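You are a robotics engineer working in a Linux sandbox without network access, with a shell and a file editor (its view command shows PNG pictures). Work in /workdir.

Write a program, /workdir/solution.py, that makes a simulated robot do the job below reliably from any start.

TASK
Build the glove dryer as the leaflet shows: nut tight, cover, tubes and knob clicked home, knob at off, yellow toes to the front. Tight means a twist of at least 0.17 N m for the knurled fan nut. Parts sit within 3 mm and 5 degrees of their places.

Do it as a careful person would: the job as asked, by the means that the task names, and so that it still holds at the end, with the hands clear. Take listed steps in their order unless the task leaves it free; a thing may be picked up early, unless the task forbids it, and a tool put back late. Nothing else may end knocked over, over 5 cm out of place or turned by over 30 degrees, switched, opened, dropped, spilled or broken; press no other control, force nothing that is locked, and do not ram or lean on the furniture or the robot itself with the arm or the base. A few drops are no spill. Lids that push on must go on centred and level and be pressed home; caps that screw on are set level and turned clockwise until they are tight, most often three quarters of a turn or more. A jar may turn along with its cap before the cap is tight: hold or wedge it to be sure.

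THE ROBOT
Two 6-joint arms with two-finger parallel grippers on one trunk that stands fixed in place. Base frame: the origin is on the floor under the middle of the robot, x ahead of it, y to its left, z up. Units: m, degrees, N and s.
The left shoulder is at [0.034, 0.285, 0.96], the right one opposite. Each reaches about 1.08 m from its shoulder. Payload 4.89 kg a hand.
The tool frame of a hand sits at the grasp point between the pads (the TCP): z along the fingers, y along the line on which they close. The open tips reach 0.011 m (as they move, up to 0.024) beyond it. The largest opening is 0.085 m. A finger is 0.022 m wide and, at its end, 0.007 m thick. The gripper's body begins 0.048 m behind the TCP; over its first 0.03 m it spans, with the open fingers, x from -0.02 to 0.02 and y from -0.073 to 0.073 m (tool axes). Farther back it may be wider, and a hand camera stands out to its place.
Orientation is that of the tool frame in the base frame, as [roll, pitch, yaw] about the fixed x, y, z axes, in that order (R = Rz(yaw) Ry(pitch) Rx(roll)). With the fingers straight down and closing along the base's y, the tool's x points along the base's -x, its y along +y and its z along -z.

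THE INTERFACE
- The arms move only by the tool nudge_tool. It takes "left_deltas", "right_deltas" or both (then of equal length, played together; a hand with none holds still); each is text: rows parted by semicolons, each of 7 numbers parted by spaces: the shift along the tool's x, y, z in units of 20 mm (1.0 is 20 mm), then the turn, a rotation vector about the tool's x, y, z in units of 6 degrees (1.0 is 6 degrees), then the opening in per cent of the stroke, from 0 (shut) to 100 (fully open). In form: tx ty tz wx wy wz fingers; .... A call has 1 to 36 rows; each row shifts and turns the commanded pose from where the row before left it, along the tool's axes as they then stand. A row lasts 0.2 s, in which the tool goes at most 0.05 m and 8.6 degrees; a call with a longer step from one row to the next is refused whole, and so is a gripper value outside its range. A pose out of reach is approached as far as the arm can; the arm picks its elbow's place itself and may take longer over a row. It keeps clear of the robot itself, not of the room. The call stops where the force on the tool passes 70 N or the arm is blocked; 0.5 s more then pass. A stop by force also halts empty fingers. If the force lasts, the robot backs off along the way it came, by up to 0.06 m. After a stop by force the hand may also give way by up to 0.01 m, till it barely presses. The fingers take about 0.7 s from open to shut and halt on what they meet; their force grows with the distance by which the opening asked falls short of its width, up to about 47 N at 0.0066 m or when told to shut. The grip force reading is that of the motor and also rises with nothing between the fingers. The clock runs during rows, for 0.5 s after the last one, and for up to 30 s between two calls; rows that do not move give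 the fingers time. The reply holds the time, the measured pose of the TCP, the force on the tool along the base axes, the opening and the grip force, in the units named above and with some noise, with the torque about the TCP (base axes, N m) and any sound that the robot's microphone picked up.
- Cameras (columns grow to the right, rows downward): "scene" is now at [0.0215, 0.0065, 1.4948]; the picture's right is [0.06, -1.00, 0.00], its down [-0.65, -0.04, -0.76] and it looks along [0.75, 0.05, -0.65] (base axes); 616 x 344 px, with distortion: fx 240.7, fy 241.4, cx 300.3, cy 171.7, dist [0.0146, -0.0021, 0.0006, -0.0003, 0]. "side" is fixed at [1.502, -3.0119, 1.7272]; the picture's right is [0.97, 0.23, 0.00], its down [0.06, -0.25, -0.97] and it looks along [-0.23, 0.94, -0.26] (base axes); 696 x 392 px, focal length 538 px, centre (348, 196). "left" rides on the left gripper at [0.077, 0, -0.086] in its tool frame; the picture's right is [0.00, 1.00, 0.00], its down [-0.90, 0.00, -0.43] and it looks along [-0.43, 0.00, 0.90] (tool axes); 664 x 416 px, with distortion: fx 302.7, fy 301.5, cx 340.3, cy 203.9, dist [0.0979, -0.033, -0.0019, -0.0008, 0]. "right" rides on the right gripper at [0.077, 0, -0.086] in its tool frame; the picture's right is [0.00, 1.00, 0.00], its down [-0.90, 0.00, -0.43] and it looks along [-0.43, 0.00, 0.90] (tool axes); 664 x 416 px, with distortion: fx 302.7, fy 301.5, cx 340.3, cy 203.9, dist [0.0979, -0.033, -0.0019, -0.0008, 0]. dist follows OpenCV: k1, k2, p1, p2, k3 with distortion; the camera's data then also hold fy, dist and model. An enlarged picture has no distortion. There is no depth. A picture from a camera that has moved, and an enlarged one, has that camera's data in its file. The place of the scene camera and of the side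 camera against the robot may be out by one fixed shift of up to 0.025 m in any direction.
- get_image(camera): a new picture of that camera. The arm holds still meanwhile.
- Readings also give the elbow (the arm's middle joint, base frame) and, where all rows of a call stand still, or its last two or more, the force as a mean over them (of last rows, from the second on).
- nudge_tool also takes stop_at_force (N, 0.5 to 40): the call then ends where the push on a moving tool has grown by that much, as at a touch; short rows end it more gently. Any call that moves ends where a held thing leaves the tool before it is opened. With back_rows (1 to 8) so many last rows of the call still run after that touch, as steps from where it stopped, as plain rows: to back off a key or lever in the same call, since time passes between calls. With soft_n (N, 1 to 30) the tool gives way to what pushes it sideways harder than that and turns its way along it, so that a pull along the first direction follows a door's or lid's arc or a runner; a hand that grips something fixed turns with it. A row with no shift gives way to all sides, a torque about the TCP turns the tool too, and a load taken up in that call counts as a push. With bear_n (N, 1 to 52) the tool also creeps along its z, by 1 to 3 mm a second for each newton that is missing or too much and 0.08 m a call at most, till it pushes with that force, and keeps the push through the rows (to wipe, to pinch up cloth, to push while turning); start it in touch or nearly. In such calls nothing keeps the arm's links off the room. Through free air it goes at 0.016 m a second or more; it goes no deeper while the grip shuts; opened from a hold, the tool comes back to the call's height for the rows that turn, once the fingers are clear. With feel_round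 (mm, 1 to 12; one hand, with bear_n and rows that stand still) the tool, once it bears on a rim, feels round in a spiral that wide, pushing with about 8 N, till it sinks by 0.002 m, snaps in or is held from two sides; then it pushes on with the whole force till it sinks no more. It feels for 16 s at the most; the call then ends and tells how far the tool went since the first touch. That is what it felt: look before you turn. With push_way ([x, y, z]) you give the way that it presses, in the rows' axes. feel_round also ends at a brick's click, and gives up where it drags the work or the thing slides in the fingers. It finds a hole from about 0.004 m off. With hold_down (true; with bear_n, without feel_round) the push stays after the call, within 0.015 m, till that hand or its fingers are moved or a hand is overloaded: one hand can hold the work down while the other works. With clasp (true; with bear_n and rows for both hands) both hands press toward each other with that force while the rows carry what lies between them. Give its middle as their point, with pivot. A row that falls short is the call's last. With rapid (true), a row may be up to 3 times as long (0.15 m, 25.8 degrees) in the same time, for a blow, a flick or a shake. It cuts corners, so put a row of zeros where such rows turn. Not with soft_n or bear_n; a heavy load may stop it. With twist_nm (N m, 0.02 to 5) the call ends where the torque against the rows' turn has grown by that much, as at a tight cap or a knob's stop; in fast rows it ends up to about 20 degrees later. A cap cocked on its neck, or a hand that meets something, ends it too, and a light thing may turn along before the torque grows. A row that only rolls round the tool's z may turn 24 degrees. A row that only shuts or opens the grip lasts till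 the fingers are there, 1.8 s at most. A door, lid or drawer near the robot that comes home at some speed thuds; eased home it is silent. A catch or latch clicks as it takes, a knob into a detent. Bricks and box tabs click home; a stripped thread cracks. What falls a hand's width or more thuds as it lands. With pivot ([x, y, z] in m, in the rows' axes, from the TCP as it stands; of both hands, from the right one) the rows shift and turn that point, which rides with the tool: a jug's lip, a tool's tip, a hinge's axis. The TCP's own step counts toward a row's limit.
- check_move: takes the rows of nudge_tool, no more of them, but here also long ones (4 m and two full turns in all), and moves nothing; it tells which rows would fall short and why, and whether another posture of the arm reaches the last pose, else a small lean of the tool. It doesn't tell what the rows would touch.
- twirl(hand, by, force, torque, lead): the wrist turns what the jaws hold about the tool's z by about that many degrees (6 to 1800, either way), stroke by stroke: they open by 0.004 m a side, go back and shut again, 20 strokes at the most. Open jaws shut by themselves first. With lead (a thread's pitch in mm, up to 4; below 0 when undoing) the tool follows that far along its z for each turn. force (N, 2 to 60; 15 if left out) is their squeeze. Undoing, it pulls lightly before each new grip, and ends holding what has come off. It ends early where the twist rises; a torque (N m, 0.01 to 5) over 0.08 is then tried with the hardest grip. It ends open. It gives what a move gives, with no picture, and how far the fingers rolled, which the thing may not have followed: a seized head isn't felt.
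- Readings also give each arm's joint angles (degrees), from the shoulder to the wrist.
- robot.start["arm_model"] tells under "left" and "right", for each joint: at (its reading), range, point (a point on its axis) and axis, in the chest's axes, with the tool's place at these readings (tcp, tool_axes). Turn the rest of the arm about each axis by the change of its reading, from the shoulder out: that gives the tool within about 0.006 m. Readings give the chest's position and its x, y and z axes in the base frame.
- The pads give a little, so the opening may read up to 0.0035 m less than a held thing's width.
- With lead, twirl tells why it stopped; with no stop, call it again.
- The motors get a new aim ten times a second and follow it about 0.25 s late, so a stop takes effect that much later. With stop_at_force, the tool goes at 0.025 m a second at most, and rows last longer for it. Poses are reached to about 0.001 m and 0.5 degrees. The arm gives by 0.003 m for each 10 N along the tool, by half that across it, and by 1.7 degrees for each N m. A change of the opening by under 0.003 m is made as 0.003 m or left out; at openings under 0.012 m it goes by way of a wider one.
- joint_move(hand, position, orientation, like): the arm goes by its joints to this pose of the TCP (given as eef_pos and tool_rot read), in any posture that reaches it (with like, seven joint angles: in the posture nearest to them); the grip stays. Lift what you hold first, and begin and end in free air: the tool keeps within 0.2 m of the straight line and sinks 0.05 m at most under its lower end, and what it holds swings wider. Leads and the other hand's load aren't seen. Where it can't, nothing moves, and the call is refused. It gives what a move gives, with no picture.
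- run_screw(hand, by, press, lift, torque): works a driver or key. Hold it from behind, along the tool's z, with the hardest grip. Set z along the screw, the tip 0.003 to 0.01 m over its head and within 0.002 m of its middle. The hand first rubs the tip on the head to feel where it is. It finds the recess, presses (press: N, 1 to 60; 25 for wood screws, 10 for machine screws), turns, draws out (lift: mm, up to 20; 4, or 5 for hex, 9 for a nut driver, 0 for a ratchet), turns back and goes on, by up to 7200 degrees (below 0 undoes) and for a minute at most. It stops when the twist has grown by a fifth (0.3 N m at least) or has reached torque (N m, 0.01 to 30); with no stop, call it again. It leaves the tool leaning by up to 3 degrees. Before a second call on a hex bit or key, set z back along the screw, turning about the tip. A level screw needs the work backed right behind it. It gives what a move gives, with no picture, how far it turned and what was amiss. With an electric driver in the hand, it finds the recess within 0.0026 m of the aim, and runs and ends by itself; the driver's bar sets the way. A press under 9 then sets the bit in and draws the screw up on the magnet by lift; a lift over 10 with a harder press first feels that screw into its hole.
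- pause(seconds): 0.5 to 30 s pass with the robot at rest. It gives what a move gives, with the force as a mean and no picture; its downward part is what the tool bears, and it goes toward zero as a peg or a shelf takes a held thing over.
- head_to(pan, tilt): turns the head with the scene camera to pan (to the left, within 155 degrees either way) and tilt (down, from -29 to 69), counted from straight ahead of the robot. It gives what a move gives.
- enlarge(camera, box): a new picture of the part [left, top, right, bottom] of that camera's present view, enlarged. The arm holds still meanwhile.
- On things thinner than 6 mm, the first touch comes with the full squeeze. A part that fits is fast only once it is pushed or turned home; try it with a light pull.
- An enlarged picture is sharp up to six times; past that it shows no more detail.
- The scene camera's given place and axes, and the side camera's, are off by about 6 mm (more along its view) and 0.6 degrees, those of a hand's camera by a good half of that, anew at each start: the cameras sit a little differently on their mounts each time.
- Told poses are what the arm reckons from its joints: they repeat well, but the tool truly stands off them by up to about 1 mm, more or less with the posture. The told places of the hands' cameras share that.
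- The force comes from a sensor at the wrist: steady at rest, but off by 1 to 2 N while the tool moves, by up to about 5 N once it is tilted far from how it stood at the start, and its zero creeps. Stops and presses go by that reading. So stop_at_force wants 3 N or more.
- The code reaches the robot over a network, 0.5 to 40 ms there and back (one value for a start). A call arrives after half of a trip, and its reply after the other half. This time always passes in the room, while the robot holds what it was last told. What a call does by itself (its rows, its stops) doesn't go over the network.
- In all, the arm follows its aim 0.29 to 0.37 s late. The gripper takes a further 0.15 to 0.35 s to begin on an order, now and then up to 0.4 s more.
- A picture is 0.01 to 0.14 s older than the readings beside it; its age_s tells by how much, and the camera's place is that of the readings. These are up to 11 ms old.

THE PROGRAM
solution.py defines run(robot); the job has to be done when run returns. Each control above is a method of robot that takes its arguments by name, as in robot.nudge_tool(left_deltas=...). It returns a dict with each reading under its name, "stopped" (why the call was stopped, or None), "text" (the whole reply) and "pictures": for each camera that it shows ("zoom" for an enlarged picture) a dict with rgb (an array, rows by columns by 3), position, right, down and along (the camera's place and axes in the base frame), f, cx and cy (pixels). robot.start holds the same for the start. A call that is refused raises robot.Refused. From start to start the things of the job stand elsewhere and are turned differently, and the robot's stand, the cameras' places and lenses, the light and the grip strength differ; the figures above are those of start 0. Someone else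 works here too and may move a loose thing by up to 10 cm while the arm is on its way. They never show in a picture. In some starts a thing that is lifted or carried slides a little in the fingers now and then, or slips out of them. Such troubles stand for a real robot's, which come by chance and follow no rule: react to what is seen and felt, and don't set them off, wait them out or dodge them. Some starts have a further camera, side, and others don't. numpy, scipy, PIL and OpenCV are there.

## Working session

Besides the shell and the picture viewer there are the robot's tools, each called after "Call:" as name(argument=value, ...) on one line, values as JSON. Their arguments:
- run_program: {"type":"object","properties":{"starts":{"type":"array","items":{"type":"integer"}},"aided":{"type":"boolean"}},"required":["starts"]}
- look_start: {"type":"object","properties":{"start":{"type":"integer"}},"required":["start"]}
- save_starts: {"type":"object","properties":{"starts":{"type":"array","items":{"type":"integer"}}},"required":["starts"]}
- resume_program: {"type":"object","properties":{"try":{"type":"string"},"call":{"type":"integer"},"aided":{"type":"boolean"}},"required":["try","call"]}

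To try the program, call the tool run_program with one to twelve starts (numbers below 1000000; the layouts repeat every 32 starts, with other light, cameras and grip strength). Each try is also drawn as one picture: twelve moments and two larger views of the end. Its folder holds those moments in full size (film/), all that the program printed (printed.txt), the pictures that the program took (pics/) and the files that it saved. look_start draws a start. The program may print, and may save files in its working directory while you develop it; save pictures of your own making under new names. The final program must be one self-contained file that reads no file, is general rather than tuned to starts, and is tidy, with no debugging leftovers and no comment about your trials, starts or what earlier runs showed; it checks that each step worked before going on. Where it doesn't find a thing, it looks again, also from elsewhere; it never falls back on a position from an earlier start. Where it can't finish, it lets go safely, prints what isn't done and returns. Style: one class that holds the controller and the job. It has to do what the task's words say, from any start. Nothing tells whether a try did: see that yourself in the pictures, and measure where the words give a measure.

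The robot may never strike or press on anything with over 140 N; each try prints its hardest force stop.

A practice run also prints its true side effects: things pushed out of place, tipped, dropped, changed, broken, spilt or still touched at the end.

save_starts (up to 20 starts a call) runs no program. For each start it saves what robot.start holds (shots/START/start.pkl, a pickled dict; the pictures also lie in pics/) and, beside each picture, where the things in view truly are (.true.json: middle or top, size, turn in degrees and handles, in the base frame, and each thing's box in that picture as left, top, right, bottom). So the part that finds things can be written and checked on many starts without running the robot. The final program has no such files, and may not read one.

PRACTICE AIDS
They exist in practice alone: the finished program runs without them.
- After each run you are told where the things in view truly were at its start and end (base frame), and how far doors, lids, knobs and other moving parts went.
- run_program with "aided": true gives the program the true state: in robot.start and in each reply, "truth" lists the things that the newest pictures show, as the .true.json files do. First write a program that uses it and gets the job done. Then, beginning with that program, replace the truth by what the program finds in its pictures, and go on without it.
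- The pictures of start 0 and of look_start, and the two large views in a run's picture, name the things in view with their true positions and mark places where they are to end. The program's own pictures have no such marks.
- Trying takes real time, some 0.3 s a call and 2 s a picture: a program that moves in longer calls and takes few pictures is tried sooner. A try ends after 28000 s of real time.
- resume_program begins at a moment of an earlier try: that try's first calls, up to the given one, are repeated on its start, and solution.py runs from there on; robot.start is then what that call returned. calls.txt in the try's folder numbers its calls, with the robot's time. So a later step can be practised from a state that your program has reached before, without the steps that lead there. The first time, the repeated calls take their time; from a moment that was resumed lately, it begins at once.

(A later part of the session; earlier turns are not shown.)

Call:
run_program(starts=[1339,1340,1342,1344,1346,1351,1361,1363,1367,1375])

```text
start 1339: the program ran to its end; ended at 970 s after 473 calls; force stops 0; side effects: none; picture: runs/025_start1339/film.png
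truly, at the start (base frame, m): glove dryer base middle [0.897, -0.085, 0.787], turned -103.0 degrees; fan middle [0.737, 0.302, 0.749], turned -2.0 degrees; air filter middle [0.791, 0.412, 0.759], turned 95.0 degrees; scent cartridge middle [0.709, -0.056, 0.76], turned -98.0 degrees; seal collar middle [0.817, 0.531, 0.746], turned -75.0 degrees; boot nozzle middle [1.049, 0.461, 0.77], turned 155.0 degrees; seal collar middle [0.842, 0.224, 0.746], turned 8.0 degrees; boot nozzle middle [1.093, -0.349, 0.77], turned -90.0 degrees; seal collar middle [0.74, 0.153, 0.746], turned 54.0 degrees; glove nozzle middle [0.993, 0.302, 0.781], turned 134.0 degrees; seal collar middle [0.664, 0.142, 0.746], turned -9.0 degrees; glove nozzle middle [0.759, -0.34, 0.781], turned -124.0 degrees; knurled fan nut middle [0.648, 0.081, 0.745], turned 164.0 degrees; fan cover middle [0.688, -0.155, 0.77], turned 141.0 degrees; timer knob middle [0.66, 0.029, 0.748], turned -42.0 degrees; long air tube middle [0.923, 0.428, 0.758], turned -150.0 degrees
truly, at the end (base frame, m): glove dryer base middle [0.896, -0.086, 0.787], turned -103.0 degrees; fan middle [0.895, -0.086, 0.814], turned -30.0 degrees; air filter middle [0.897, -0.086, 0.82], turned 52.0 degrees; scent cartridge middle [0.968, -0.101, 0.821], turned -103.0 degrees; seal collar middle [0.822, -0.181, 0.807], turned -163.0 degrees; boot nozzle middle [0.914, -0.187, 0.963], turned -103.0 degrees; seal collar middle [0.869, 0.033, 0.807], turned 2.0 degrees; boot nozzle middle [0.956, -0.001, 0.963], turned -103.0 degrees; seal collar middle [0.929, -0.19, 0.807], turned 7.0 degrees; glove nozzle middle [0.87, 0.034, 0.915], turned 76.0 degrees; seal collar middle [0.97, -0.005, 0.807], turned 144.0 degrees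; glove nozzle middle [0.821, -0.182, 0.915], turned -102.0 degrees; knurled fan nut middle [0.896, -0.086, 0.828], turned 124.0 degrees; fan cover middle [0.896, -0.086, 0.832], turned 144.0 degrees; timer knob middle [0.83, -0.071, 0.809], turned -103.0 degrees; long air tube middle [0.929, -0.19, 0.883], turned 152.0 degrees
the glove dryer is built

start 1340: the program ran to its end; ended at 934 s after 1038 calls; force stops 0; side effects: none; picture: runs/025_start1340/film.png
truly, at the start (base frame, m): glove dryer base middle [0.856, -0.193, 0.787], turned -93.0 degrees; fan middle [0.857, 0.005, 0.749], turned -171.0 degrees; air filter middle [0.75, 0.42, 0.759], turned -84.0 degrees; scent cartridge middle [0.796, 0.036, 0.76], turned 90.0 degrees; seal collar middle [0.873, 0.333, 0.746], turned -125.0 degrees; boot nozzle middle [0.68, 0.174, 0.77], turned -124.0 degrees; seal collar middle [1.096, 0.328, 0.746], turned -158.0 degrees; boot nozzle middle [0.671, -0.473, 0.77], turned -83.0 degrees; seal collar middle [0.778, 0.234, 0.746], turned -41.0 degrees; glove nozzle middle [0.785, 0.324, 0.781], turned 100.0 degrees; seal collar middle [0.943, 0.167, 0.746], turned -50.0 degrees; glove nozzle middle [0.693, -0.391, 0.781], turned -87.0 degrees; knurled fan nut middle [0.798, 0.086, 0.745], turned -176.0 degrees; fan cover middle [0.679, -0.294, 0.77], turned 119.0 degrees; timer knob middle [0.703, -0.043, 0.748], turned -51.0 degrees; long air tube middle [1.003, 0.295, 0.81], turned 177.0 degrees
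truly, at the end (base frame, m): glove dryer base middle [0.856, -0.193, 0.787], turned -93.0 degrees; fan middle [0.856, -0.192, 0.814], turned -67.0 degrees; air filter middle [0.75, 0.42, 0.759], turned -84.0 degrees; scent cartridge middle [0.796, 0.036, 0.76], turned 90.0 degrees; seal collar middle [0.873, 0.333, 0.746], turned -125.0 degrees; boot nozzle middle [0.68, 0.174, 0.77], turned -124.0 degrees; seal collar middle [1.096, 0.328, 0.746], turned -158.0 degrees; boot nozzle middle [0.671, -0.473, 0.77], turned -83.0 degrees; seal collar middle [0.778, 0.234, 0.746], turned -41.0 degrees; glove nozzle middle [0.785, 0.324, 0.781], turned 100.0 degrees; seal collar middle [0.943, 0.167, 0.746], turned -50.0 degrees; glove nozzle middle [0.693, -0.391, 0.781], turned -87.0 degrees; knurled fan nut middle [0.856, -0.193, 0.828], turned 85.0 degrees; fan cover middle [0.679, -0.294, 0.77], turned 119.0 degrees; timer knob middle [0.703, -0.043, 0.748], turned -51.0 degrees; long air tube middle [1.003, 0.295, 0.81], turned 177.0 degrees
trying again, as no filter is in sight
trying again, as no filter is in sight
trying again, as no filter is in sight
trying again, as no filter is in sight
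trying again, as no filter is in sight
trying again, as no filter is in sight
trying again, as no filter is in sight
trying again, as no filter is in sight
stopped, as too many tries have failed; not done: filter, cover, knob, cartridge, collar, collar, collar, collar, short tube, short tube, long tube, long tube, glove nozzle, glove nozzle, boot nozzle, boot nozzle

start 1342: the program ran to its end; ended at 1002 s after 489 calls; force stops 0; side effects: none; picture: runs/025_start1342/film.png
truly, at the start (base frame, m): glove dryer base middle [0.908, -0.161, 0.787], turned -81.0 degrees; fan middle [0.655, 0.165, 0.749], turned -87.0 degrees; air filter middle [0.787, 0.386, 0.759], turned -100.0 degrees; scent cartridge middle [0.708, -0.156, 0.76], turned 175.0 degrees; seal collar middle [0.695, 0.421, 0.746], turned 167.0 degrees; boot nozzle middle [0.763, 0.279, 0.77], turned 28.0 degrees; seal collar middle [0.78, 0.175, 0.746], turned -91.0 degrees; boot nozzle middle [0.743, -0.46, 0.77], turned -94.0 degrees; seal collar middle [0.651, 0.058, 0.746], turned 92.0 degrees; glove nozzle middle [0.878, 0.383, 0.781], turned 58.0 degrees; seal collar middle [0.829, 0.071, 0.746], turned 2.0 degrees; glove nozzle middle [0.696, -0.378, 0.781], turned 175.0 degrees; knurled fan nut middle [0.722, 0.051, 0.745], turned -171.0 degrees; fan cover middle [0.684, -0.226, 0.77], turned 171.0 degrees; timer knob middle [0.677, -0.093, 0.748], turned -85.0 degrees; long air tube middle [0.969, 0.335, 0.758], turned 23.0 degrees
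truly, at the end (base frame, m): glove dryer base middle [0.908, -0.161, 0.787], turned -81.0 degrees; fan middle [0.909, -0.161, 0.814], turned -101.0 degrees; scent cartridge middle [0.98, -0.15, 0.821], turned 99.0 degrees; seal collar middle [0.839, -0.061, 0.807], turned 131.0 degrees; boot nozzle middle [0.932, -0.061, 0.963], turned -81.0 degrees; seal collar middle [0.874, -0.278, 0.807], turned -96.0 degrees; boot nozzle middle [0.963, -0.249, 0.963], turned -81.0 degrees; seal collar middle [0.947, -0.058, 0.807], turned -64.0 degrees; glove nozzle middle [0.84, -0.062, 0.915], turned -81.0 degrees; seal collar middle [0.977, -0.246, 0.807], turned -19.0 degrees; glove nozzle middle [0.874, -0.277, 0.915], turned 98.0 degrees; knurled fan nut middle [0.908, -0.161, 0.828], turned 168.0 degrees; fan cover middle [0.908, -0.161, 0.832], turned 180.0 degrees; timer knob middle [0.841, -0.172, 0.809], turned -81.0 degrees; long air tube middle [0.977, -0.246, 0.883], turned -161.0 degrees; long air tube middle [0.947, -0.059, 0.883], turned -167.0 degrees
the glove dryer is built

start 1344: the program ran to its end; ended at 1107 s after 613 calls; force stops 0; side effects: none; picture: runs/025_start1344/film.png
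truly, at the start (base frame, m): glove dryer base middle [0.881, -0.188, 0.787], turned -90.0 degrees; fan middle [0.661, 0.283, 0.749], turned -28.0 degrees; air filter middle [0.728, 0.401, 0.759], turned 95.0 degrees; scent cartridge middle [0.857, 0.11, 0.76], turned -65.0 degrees; seal collar middle [0.646, 0.467, 0.746], turned -117.0 degrees; boot nozzle middle [0.748, 0.219, 0.77], turned 150.0 degrees; seal collar middle [0.918, 0.093, 0.746], turned 14.0 degrees; boot nozzle middle [0.814, -0.444, 0.77], turned 122.0 degrees; seal collar middle [0.748, 0.113, 0.746], turned 139.0 degrees; glove nozzle middle [0.837, 0.019, 0.781], turned 79.0 degrees; seal collar middle [0.815, 0.326, 0.746], turned -125.0 degrees; glove nozzle middle [0.72, -0.428, 0.781], turned -69.0 degrees; knurled fan nut middle [0.713, -0.015, 0.745], turned 147.0 degrees; fan cover middle [0.73, -0.287, 0.77], turned -179.0 degrees; timer knob middle [0.733, -0.19, 0.748], turned -44.0 degrees; long air tube middle [0.988, 0.259, 0.758], turned -174.0 degrees
truly, at the end (base frame, m): glove dryer base middle [0.881, -0.188, 0.787], turned -90.0 degrees; fan middle [0.881, -0.188, 0.814], turned -73.0 degrees; air filter middle [0.881, -0.188, 0.82], turned 48.0 degrees; scent cartridge middle [0.953, -0.188, 0.821], turned -90.0 degrees; seal collar middle [0.936, -0.283, 0.807], turned -178.0 degrees; boot nozzle middle [0.92, -0.283, 0.963], turned -90.0 degrees; seal collar middle [0.83, -0.078, 0.807], turned -1.0 degrees; boot nozzle middle [0.921, -0.093, 0.963], turned -91.0 degrees; seal collar middle [0.936, -0.094, 0.807], turned 135.0 degrees; glove nozzle middle [0.829, -0.298, 0.914], turned 91.0 degrees; seal collar middle [0.828, -0.298, 0.807], turned -168.0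 degrees; glove nozzle middle [0.83, -0.078, 0.915], turned 91.0 degrees; knurled fan nut middle [0.881, -0.188, 0.828], turned 123.0 degrees; fan cover middle [0.881, -0.188, 0.832], turned -179.0 degrees; timer knob middle [0.813, -0.188, 0.809], turned -88.0 degrees; long air tube middle [0.936, -0.284, 0.883], turned 135.0 degrees
trying again, as the filter is not where it was seen
trying again, as the short tube slipped out of the fingers
the glove dryer is built

start 1346: the program ran to its end; ended at 1172 s after 698 calls; force stops 0; side effects: none; picture: runs/025_start1346/film.png
truly, at the start (base frame, m): glove dryer base middle [0.88, -0.215, 0.787], turned -45.0 degrees; fan middle [0.758, -0.366, 0.749], turned 126.0 degrees; air filter middle [0.457, 0.017, 0.759], turned 114.0 degrees; scent cartridge middle [0.688, -0.042, 0.76], turned 47.0 degrees; seal collar middle [0.587, 0.32, 0.746], turned 72.0 degrees; boot nozzle middle [0.419, 0.138, 0.77], turned 30.0 degrees; seal collar middle [0.75, 0.07, 0.746], turned -121.0 degrees; boot nozzle middle [0.998, -0.423, 0.77], turned 0.0 degrees; seal collar middle [0.555, -0.142, 0.746], turned -116.0 degrees; glove nozzle middle [0.865, 0.028, 0.781], turned 140.0 degrees; seal collar middle [0.6, 0.013, 0.746], turned -166.0 degrees; glove nozzle middle [0.912, -0.518, 0.781], turned -178.0 degrees; knurled fan nut middle [0.653, -0.302, 0.745], turned -121.0 degrees; fan cover middle [0.85, -0.429, 0.77], turned -142.0 degrees; timer knob middle [0.73, -0.284, 0.748], turned 13.0 degrees; long air tube middle [0.617, 0.218, 0.81], turned -119.0 degrees
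truly, at the end (base frame, m): glove dryer base middle [0.879, -0.215, 0.787], turned -37.0 degrees; fan middle [0.878, -0.215, 0.814], turned 134.0 degrees; air filter middle [0.879, -0.216, 0.82], turned 91.0 degrees; scent cartridge middle [0.923, -0.157, 0.821], turned 143.0 degrees; seal collar middle [0.988, -0.229, 0.807], turned 22.0 degrees; boot nozzle middle [0.827, -0.126, 0.963], turned -38.0 degrees; seal collar middle [0.76, -0.192, 0.807], turned -142.0 degrees; boot nozzle middle [0.979, -0.24, 0.963], turned -37.0 degrees; seal collar middle [0.836, -0.115, 0.807], turned -139.0 degrees; glove nozzle middle [0.76, -0.191, 0.915], turned 144.0 degrees; seal collar middle [0.935, -0.323, 0.807], turned 157.0 degrees; glove nozzle middle [0.935, -0.323, 0.915], turned 141.0 degrees; knurled fan nut middle [0.879, -0.215, 0.828], turned -123.0 degrees; fan cover middle [0.879, -0.215, 0.832], turned -121.0 degrees; timer knob middle [0.838, -0.27, 0.809], turned -38.0 degrees; long air tube middle [0.836, -0.114, 0.883], turned -141.0 degrees
the glove dryer is built

start 1351: the program ran to its end; ended at 1149 s after 619 calls; force stops 0; side effects: none; picture: runs/025_start1351/film.png
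truly, at the start (base frame, m): glove dryer base middle [0.872, -0.173, 0.787], turned -90.0 degrees; fan middle [0.652, 0.153, 0.749], turned -98.0 degrees; air filter middle [0.948, 0.263, 0.759], turned -170.0 degrees; scent cartridge middle [0.925, -0.405, 0.76], turned 156.0 degrees; seal collar middle [0.761, 0.294, 0.746], turned -16.0 degrees; boot nozzle middle [0.912, 0.422, 0.77], turned 68.0 degrees; seal collar middle [0.69, 0.41, 0.746], turned -151.0 degrees; boot nozzle middle [1.073, -0.18, 0.77], turned 62.0 degrees; seal collar middle [0.706, 0.066, 0.746], turned -171.0 degrees; glove nozzle middle [0.787, 0.452, 0.781], turned 91.0 degrees; seal collar middle [0.757, 0.162, 0.746], turned -44.0 degrees; glove nozzle middle [0.707, -0.448, 0.781], turned -10.0 degrees; knurled fan nut middle [0.712, -0.134, 0.745], turned -174.0 degrees; fan cover middle [0.711, -0.323, 0.77], turned 72.0 degrees; timer knob middle [0.665, -0.059, 0.748], turned 10.0 degrees; long air tube middle [1.038, 0.162, 0.81], turned 167.0 degrees
truly, at the end (base frame, m): glove dryer base middle [0.871, -0.173, 0.787], turned -90.0 degrees; fan middle [0.871, -0.173, 0.814], turned -113.0 degrees; air filter middle [0.871, -0.172, 0.82], turned 161.0 degrees; scent cartridge middle [0.944, -0.172, 0.821], turned 90.0 degrees; seal collar middle [0.82, -0.284, 0.807], turned -61.0 degrees; boot nozzle middle [0.911, -0.268, 0.963], turned -90.0 degrees; seal collar middle [0.819, -0.063, 0.807], turned 165.0 degrees; boot nozzle middle [0.912, -0.078, 0.963], turned -90.0 degrees; seal collar middle [0.926, -0.078, 0.807], turned 159.0 degrees; glove nozzle middle [0.82, -0.283, 0.915], turned 91.0 degrees; seal collar middle [0.927, -0.267, 0.807], turned -148.0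 degrees; glove nozzle middle [0.82, -0.063, 0.915], turned 91.0 degrees; knurled fan nut middle [0.871, -0.173, 0.828], turned 176.0 degrees; fan cover middle [0.871, -0.173, 0.832], turned 86.0 degrees; timer knob middle [0.803, -0.173, 0.809], turned -90.0 degrees; long air tube middle [0.927, -0.268, 0.883], turned 137.0 degrees
trying again, as the glove nozzle slipped out of the fingers
the glove dryer is built

start 1361: the program ran to its end; ended at 1184 s after 633 calls; force stops 0; side effects: none; picture: runs/025_start1361/film.png
truly, at the start (base frame, m): glove dryer base middle [0.883, -0.185, 0.787], turned -93.0 degrees; fan middle [0.717, 0.201, 0.749], turned -5.0 degrees; air filter middle [0.875, 0.195, 0.759], turned 60.0 degrees; scent cartridge middle [0.652, -0.018, 0.76], turned -52.0 degrees; seal collar middle [0.724, 0.434, 0.746], turned 123.0 degrees; boot nozzle middle [0.822, 0.386, 0.77], turned 127.0 degrees; seal collar middle [0.67, 0.132, 0.746], turned 3.0 degrees; boot nozzle middle [0.785, -0.433, 0.77], turned -132.0 degrees; seal collar middle [0.654, 0.326, 0.746], turned -143.0 degrees; glove nozzle middle [1.035, 0.064, 0.781], turned 24.0 degrees; seal collar middle [0.824, 0.295, 0.746], turned -145.0 degrees; glove nozzle middle [0.677, -0.405, 0.781], turned 112.0 degrees; knurled fan nut middle [0.725, -0.033, 0.745], turned -100.0 degrees; fan cover middle [0.702, -0.197, 0.77], turned -49.0 degrees; timer knob middle [0.686, -0.108, 0.748], turned -75.0 degrees; long air tube middle [0.967, 0.336, 0.758], turned -147.0 degrees
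truly, at the end (base frame, m): glove dryer base middle [0.882, -0.185, 0.787], turned -93.0 degrees; fan middle [0.882, -0.185, 0.814], turned -64.0 degrees; air filter middle [0.882, -0.185, 0.82], turned 27.0 degrees; scent cartridge middle [0.955, -0.188, 0.821], turned -93.0 degrees; seal collar middle [0.836, -0.073, 0.807], turned 87.0 degrees; boot nozzle middle [0.917, -0.282, 0.963], turned -93.0 degrees; seal collar middle [0.942, -0.093, 0.807], turned 0.0 degrees; boot nozzle middle [0.927, -0.092, 0.963], turned -93.0 degrees; seal collar middle [0.932, -0.283, 0.807], turned 169.0 degrees; glove nozzle middle [0.825, -0.292, 0.915], turned 87.0 degrees; seal collar middle [0.825, -0.292, 0.807], turned -167.0 degrees; glove nozzle middle [0.836, -0.073, 0.915], turned -93.0 degrees; knurled fan nut middle [0.882, -0.185, 0.828], turned -113.0 degrees; fan cover middle [0.882, -0.185, 0.832], turned -52.0 degrees; timer knob middle [0.814, -0.182, 0.809], turned -92.0 degrees; long air tube middle [0.932, -0.283, 0.883], turned -171.0 degrees
trying again, as the filter is not where it was seen
trying again, as the short tube slipped out of the fingers
the glove dryer is built

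start 1363: the program ran to its end; ended at 1093 s after 562 calls; force stops 0; side effects: none; picture: runs/025_start1363/film.png
truly, at the start (base frame, m): glove dryer base middle [0.888, -0.187, 0.787], turned -86.0 degrees; fan middle [0.745, 0.218, 0.749], turned -130.0 degrees; air filter middle [0.772, 0.367, 0.759], turned -142.0 degrees; scent cartridge middle [0.765, -0.408, 0.76], turned -79.0 degrees; seal collar middle [0.686, 0.393, 0.746], turned -79.0 degrees; boot nozzle middle [0.863, 0.398, 0.77], turned -7.0 degrees; seal collar middle [0.725, 0.121, 0.746], turned 180.0 degrees; boot nozzle middle [0.848, -0.438, 0.77], turned 173.0 degrees; seal collar middle [0.885, 0.264, 0.746], turned 3.0 degrees; glove nozzle middle [0.666, 0.195, 0.781], turned -69.0 degrees; seal collar middle [0.686, -0.187, 0.746], turned -3.0 degrees; glove nozzle middle [0.681, -0.373, 0.781], turned -163.0 degrees; knurled fan nut middle [0.644, -0.044, 0.745], turned 164.0 degrees; fan cover middle [0.719, -0.288, 0.77], turned 174.0 degrees; timer knob middle [0.712, -0.118, 0.748], turned -93.0 degrees; long air tube middle [0.949, 0.269, 0.758], turned -176.0 degrees
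truly, at the end (base frame, m): glove dryer base middle [0.887, -0.187, 0.787], turned -86.0 degrees; fan middle [0.886, -0.188, 0.814], turned 174.0 degrees; air filter middle [0.887, -0.187, 0.82], turned 177.0 degrees; scent cartridge middle [0.96, -0.183, 0.821], turned -85.0 degrees; seal collar middle [0.843, -0.301, 0.807], turned -121.0 degrees; boot nozzle middle [0.933, -0.279, 0.963], turned -86.0 degrees; seal collar middle [0.949, -0.278, 0.807], turned -161.0 degrees; boot nozzle middle [0.92, -0.09, 0.963], turned -86.0 degrees; seal collar middle [0.827, -0.081, 0.807], turned -22.0 degrees; glove nozzle middle [0.843, -0.301, 0.915], turned 94.0 degrees; seal collar middle [0.935, -0.089, 0.807], turned -11.0 degrees; glove nozzle middle [0.827, -0.082, 0.915], turned -87.0 degrees; knurled fan nut middle [0.887, -0.187, 0.828], turned 142.0 degrees; fan cover middle [0.887, -0.187, 0.832], turned 178.0 degrees; timer knob middle [0.819, -0.192, 0.809], turned -88.0 degrees; long air tube middle [0.949, -0.278, 0.883], turned -161.0 degrees
trying again, as the collar is not where it was seen
the glove dryer is built

start 1367: the program ran to its end; ended at 1073 s after 565 calls; force stops 0; side effects: none; picture: runs/025_start1367/film.png
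truly, at the start (base frame, m): glove dryer base middle [0.87, -0.175, 0.787], turned -90.0 degrees; fan middle [0.658, 0.045, 0.749], turned -162.0 degrees; air filter middle [0.698, 0.357, 0.759], turned 16.0 degrees; scent cartridge middle [0.708, -0.387, 0.76], turned 101.0 degrees; seal collar middle [0.733, 0.451, 0.746], turned 166.0 degrees; boot nozzle middle [0.885, 0.437, 0.77], turned 75.0 degrees; seal collar middle [0.793, 0.037, 0.746], turned -17.0 degrees; boot nozzle middle [1.094, -0.218, 0.77], turned -117.0 degrees; seal collar middle [0.84, 0.345, 0.746], turned -160.0 degrees; glove nozzle middle [0.799, 0.205, 0.781], turned 173.0 degrees; seal collar middle [0.71, 0.252, 0.746], turned -107.0 degrees; glove nozzle middle [0.62, -0.433, 0.781], turned 150.0 degrees; knurled fan nut middle [0.717, 0.077, 0.745], turned -41.0 degrees; fan cover middle [0.794, -0.426, 0.77], turned -167.0 degrees; timer knob middle [0.711, -0.148, 0.748], turned -42.0 degrees; long air tube middle [0.956, 0.314, 0.81], turned 167.0 degrees
truly, at the end (base frame, m): glove dryer base middle [0.869, -0.175, 0.787], turned -90.0 degrees; fan middle [0.87, -0.174, 0.814], turned -177.0 degrees; air filter middle [0.87, -0.174, 0.82], turned -15.0 degrees; scent cartridge middle [0.942, -0.175, 0.821], turned 90.0 degrees; seal collar middle [0.818, -0.285, 0.807], turned 45.0 degrees; boot nozzle middle [0.909, -0.27, 0.963], turned -90.0 degrees; seal collar middle [0.925, -0.271, 0.807], turned -76.0 degrees; boot nozzle middle [0.91, -0.08, 0.963], turned -91.0 degrees; seal collar middle [0.818, -0.065, 0.807], turned 171.0 degrees; glove nozzle middle [0.817, -0.285, 0.915], turned 89.0 degrees; seal collar middle [0.925, -0.08, 0.807], turned -135.0 degrees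; glove nozzle middle [0.817, -0.065, 0.915], turned -90.0 degrees; knurled fan nut middle [0.869, -0.175, 0.828], turned -67.0 degrees; fan cover middle [0.869, -0.175, 0.832], turned -136.0 degrees; timer knob middle [0.801, -0.175, 0.809], turned -88.0 degrees; long air tube middle [0.924, -0.08, 0.883], turned 137.0 degrees
the glove dryer is built

start 1375: the program ran to its end; ended at 1137 s after 577 calls; force stops 0; side effects: none; picture: runs/025_start1375/film.png
truly, at the start (base frame, m): glove dryer base middle [0.87, -0.075, 0.787], turned -90.0 degrees; fan middle [0.74, 0.197, 0.749], turned 3.0 degrees; air filter middle [0.732, 0.526, 0.759], turned 128.0 degrees; scent cartridge middle [0.78, -0.321, 0.76], turned 173.0 degrees; seal collar middle [0.67, 0.317, 0.746], turned 21.0 degrees; boot nozzle middle [0.887, 0.515, 0.77], turned -159.0 degrees; seal collar middle [0.842, 0.289, 0.746], turned -174.0 degrees; boot nozzle middle [1.033, -0.254, 0.77], turned 112.0 degrees; seal collar middle [0.829, 0.205, 0.746], turned -151.0 degrees; glove nozzle middle [1.105, 0.478, 0.781], turned 27.0 degrees; seal collar middle [0.818, 0.123, 0.746], turned 165.0 degrees; glove nozzle middle [0.697, -0.334, 0.781], turned 21.0 degrees; knurled fan nut middle [0.728, 0.093, 0.745], turned 23.0 degrees; fan cover middle [0.682, -0.217, 0.77], turned 167.0 degrees; timer knob middle [0.659, -0.042, 0.748], turned -39.0 degrees; long air tube middle [0.877, 0.41, 0.81], turned 159.0 degrees
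truly, at the end (base frame, m): glove dryer base middle [0.868, -0.075, 0.787], turned -90.0 degrees; fan middle [0.868, -0.074, 0.814], turned -12.0 degrees; air filter middle [0.869, -0.075, 0.82], turned 53.0 degrees; scent cartridge middle [0.941, -0.075, 0.821], turned -90.0 degrees; seal collar middle [0.923, -0.169, 0.807], turned 22.0 degrees; boot nozzle middle [0.908, -0.17, 0.963], turned -89.0 degrees; seal collar middle [0.923, 0.02, 0.807], turned 141.0 degrees; boot nozzle middle [0.909, 0.021, 0.963], turned -90.0 degrees; seal collar middle [0.816, -0.185, 0.807], turned -177.0 degrees; glove nozzle middle [0.817, -0.184, 0.915], turned 89.0 degrees; seal collar middle [0.817, 0.035, 0.807], turned -135.0 degrees; glove nozzle middle [0.817, 0.035, 0.915], turned 88.0 degrees; knurled fan nut middle [0.868, -0.075, 0.828], turned 30.0 degrees; fan cover middle [0.868, -0.075, 0.832], turned -178.0 degrees; timer knob middle [0.8, -0.075, 0.809], turned -90.0 degrees; long air tube middle [0.923, 0.02, 0.883], turned 129.0 degrees
trying again, as the boot nozzle slipped out of the fingers
the glove dryer is built
```

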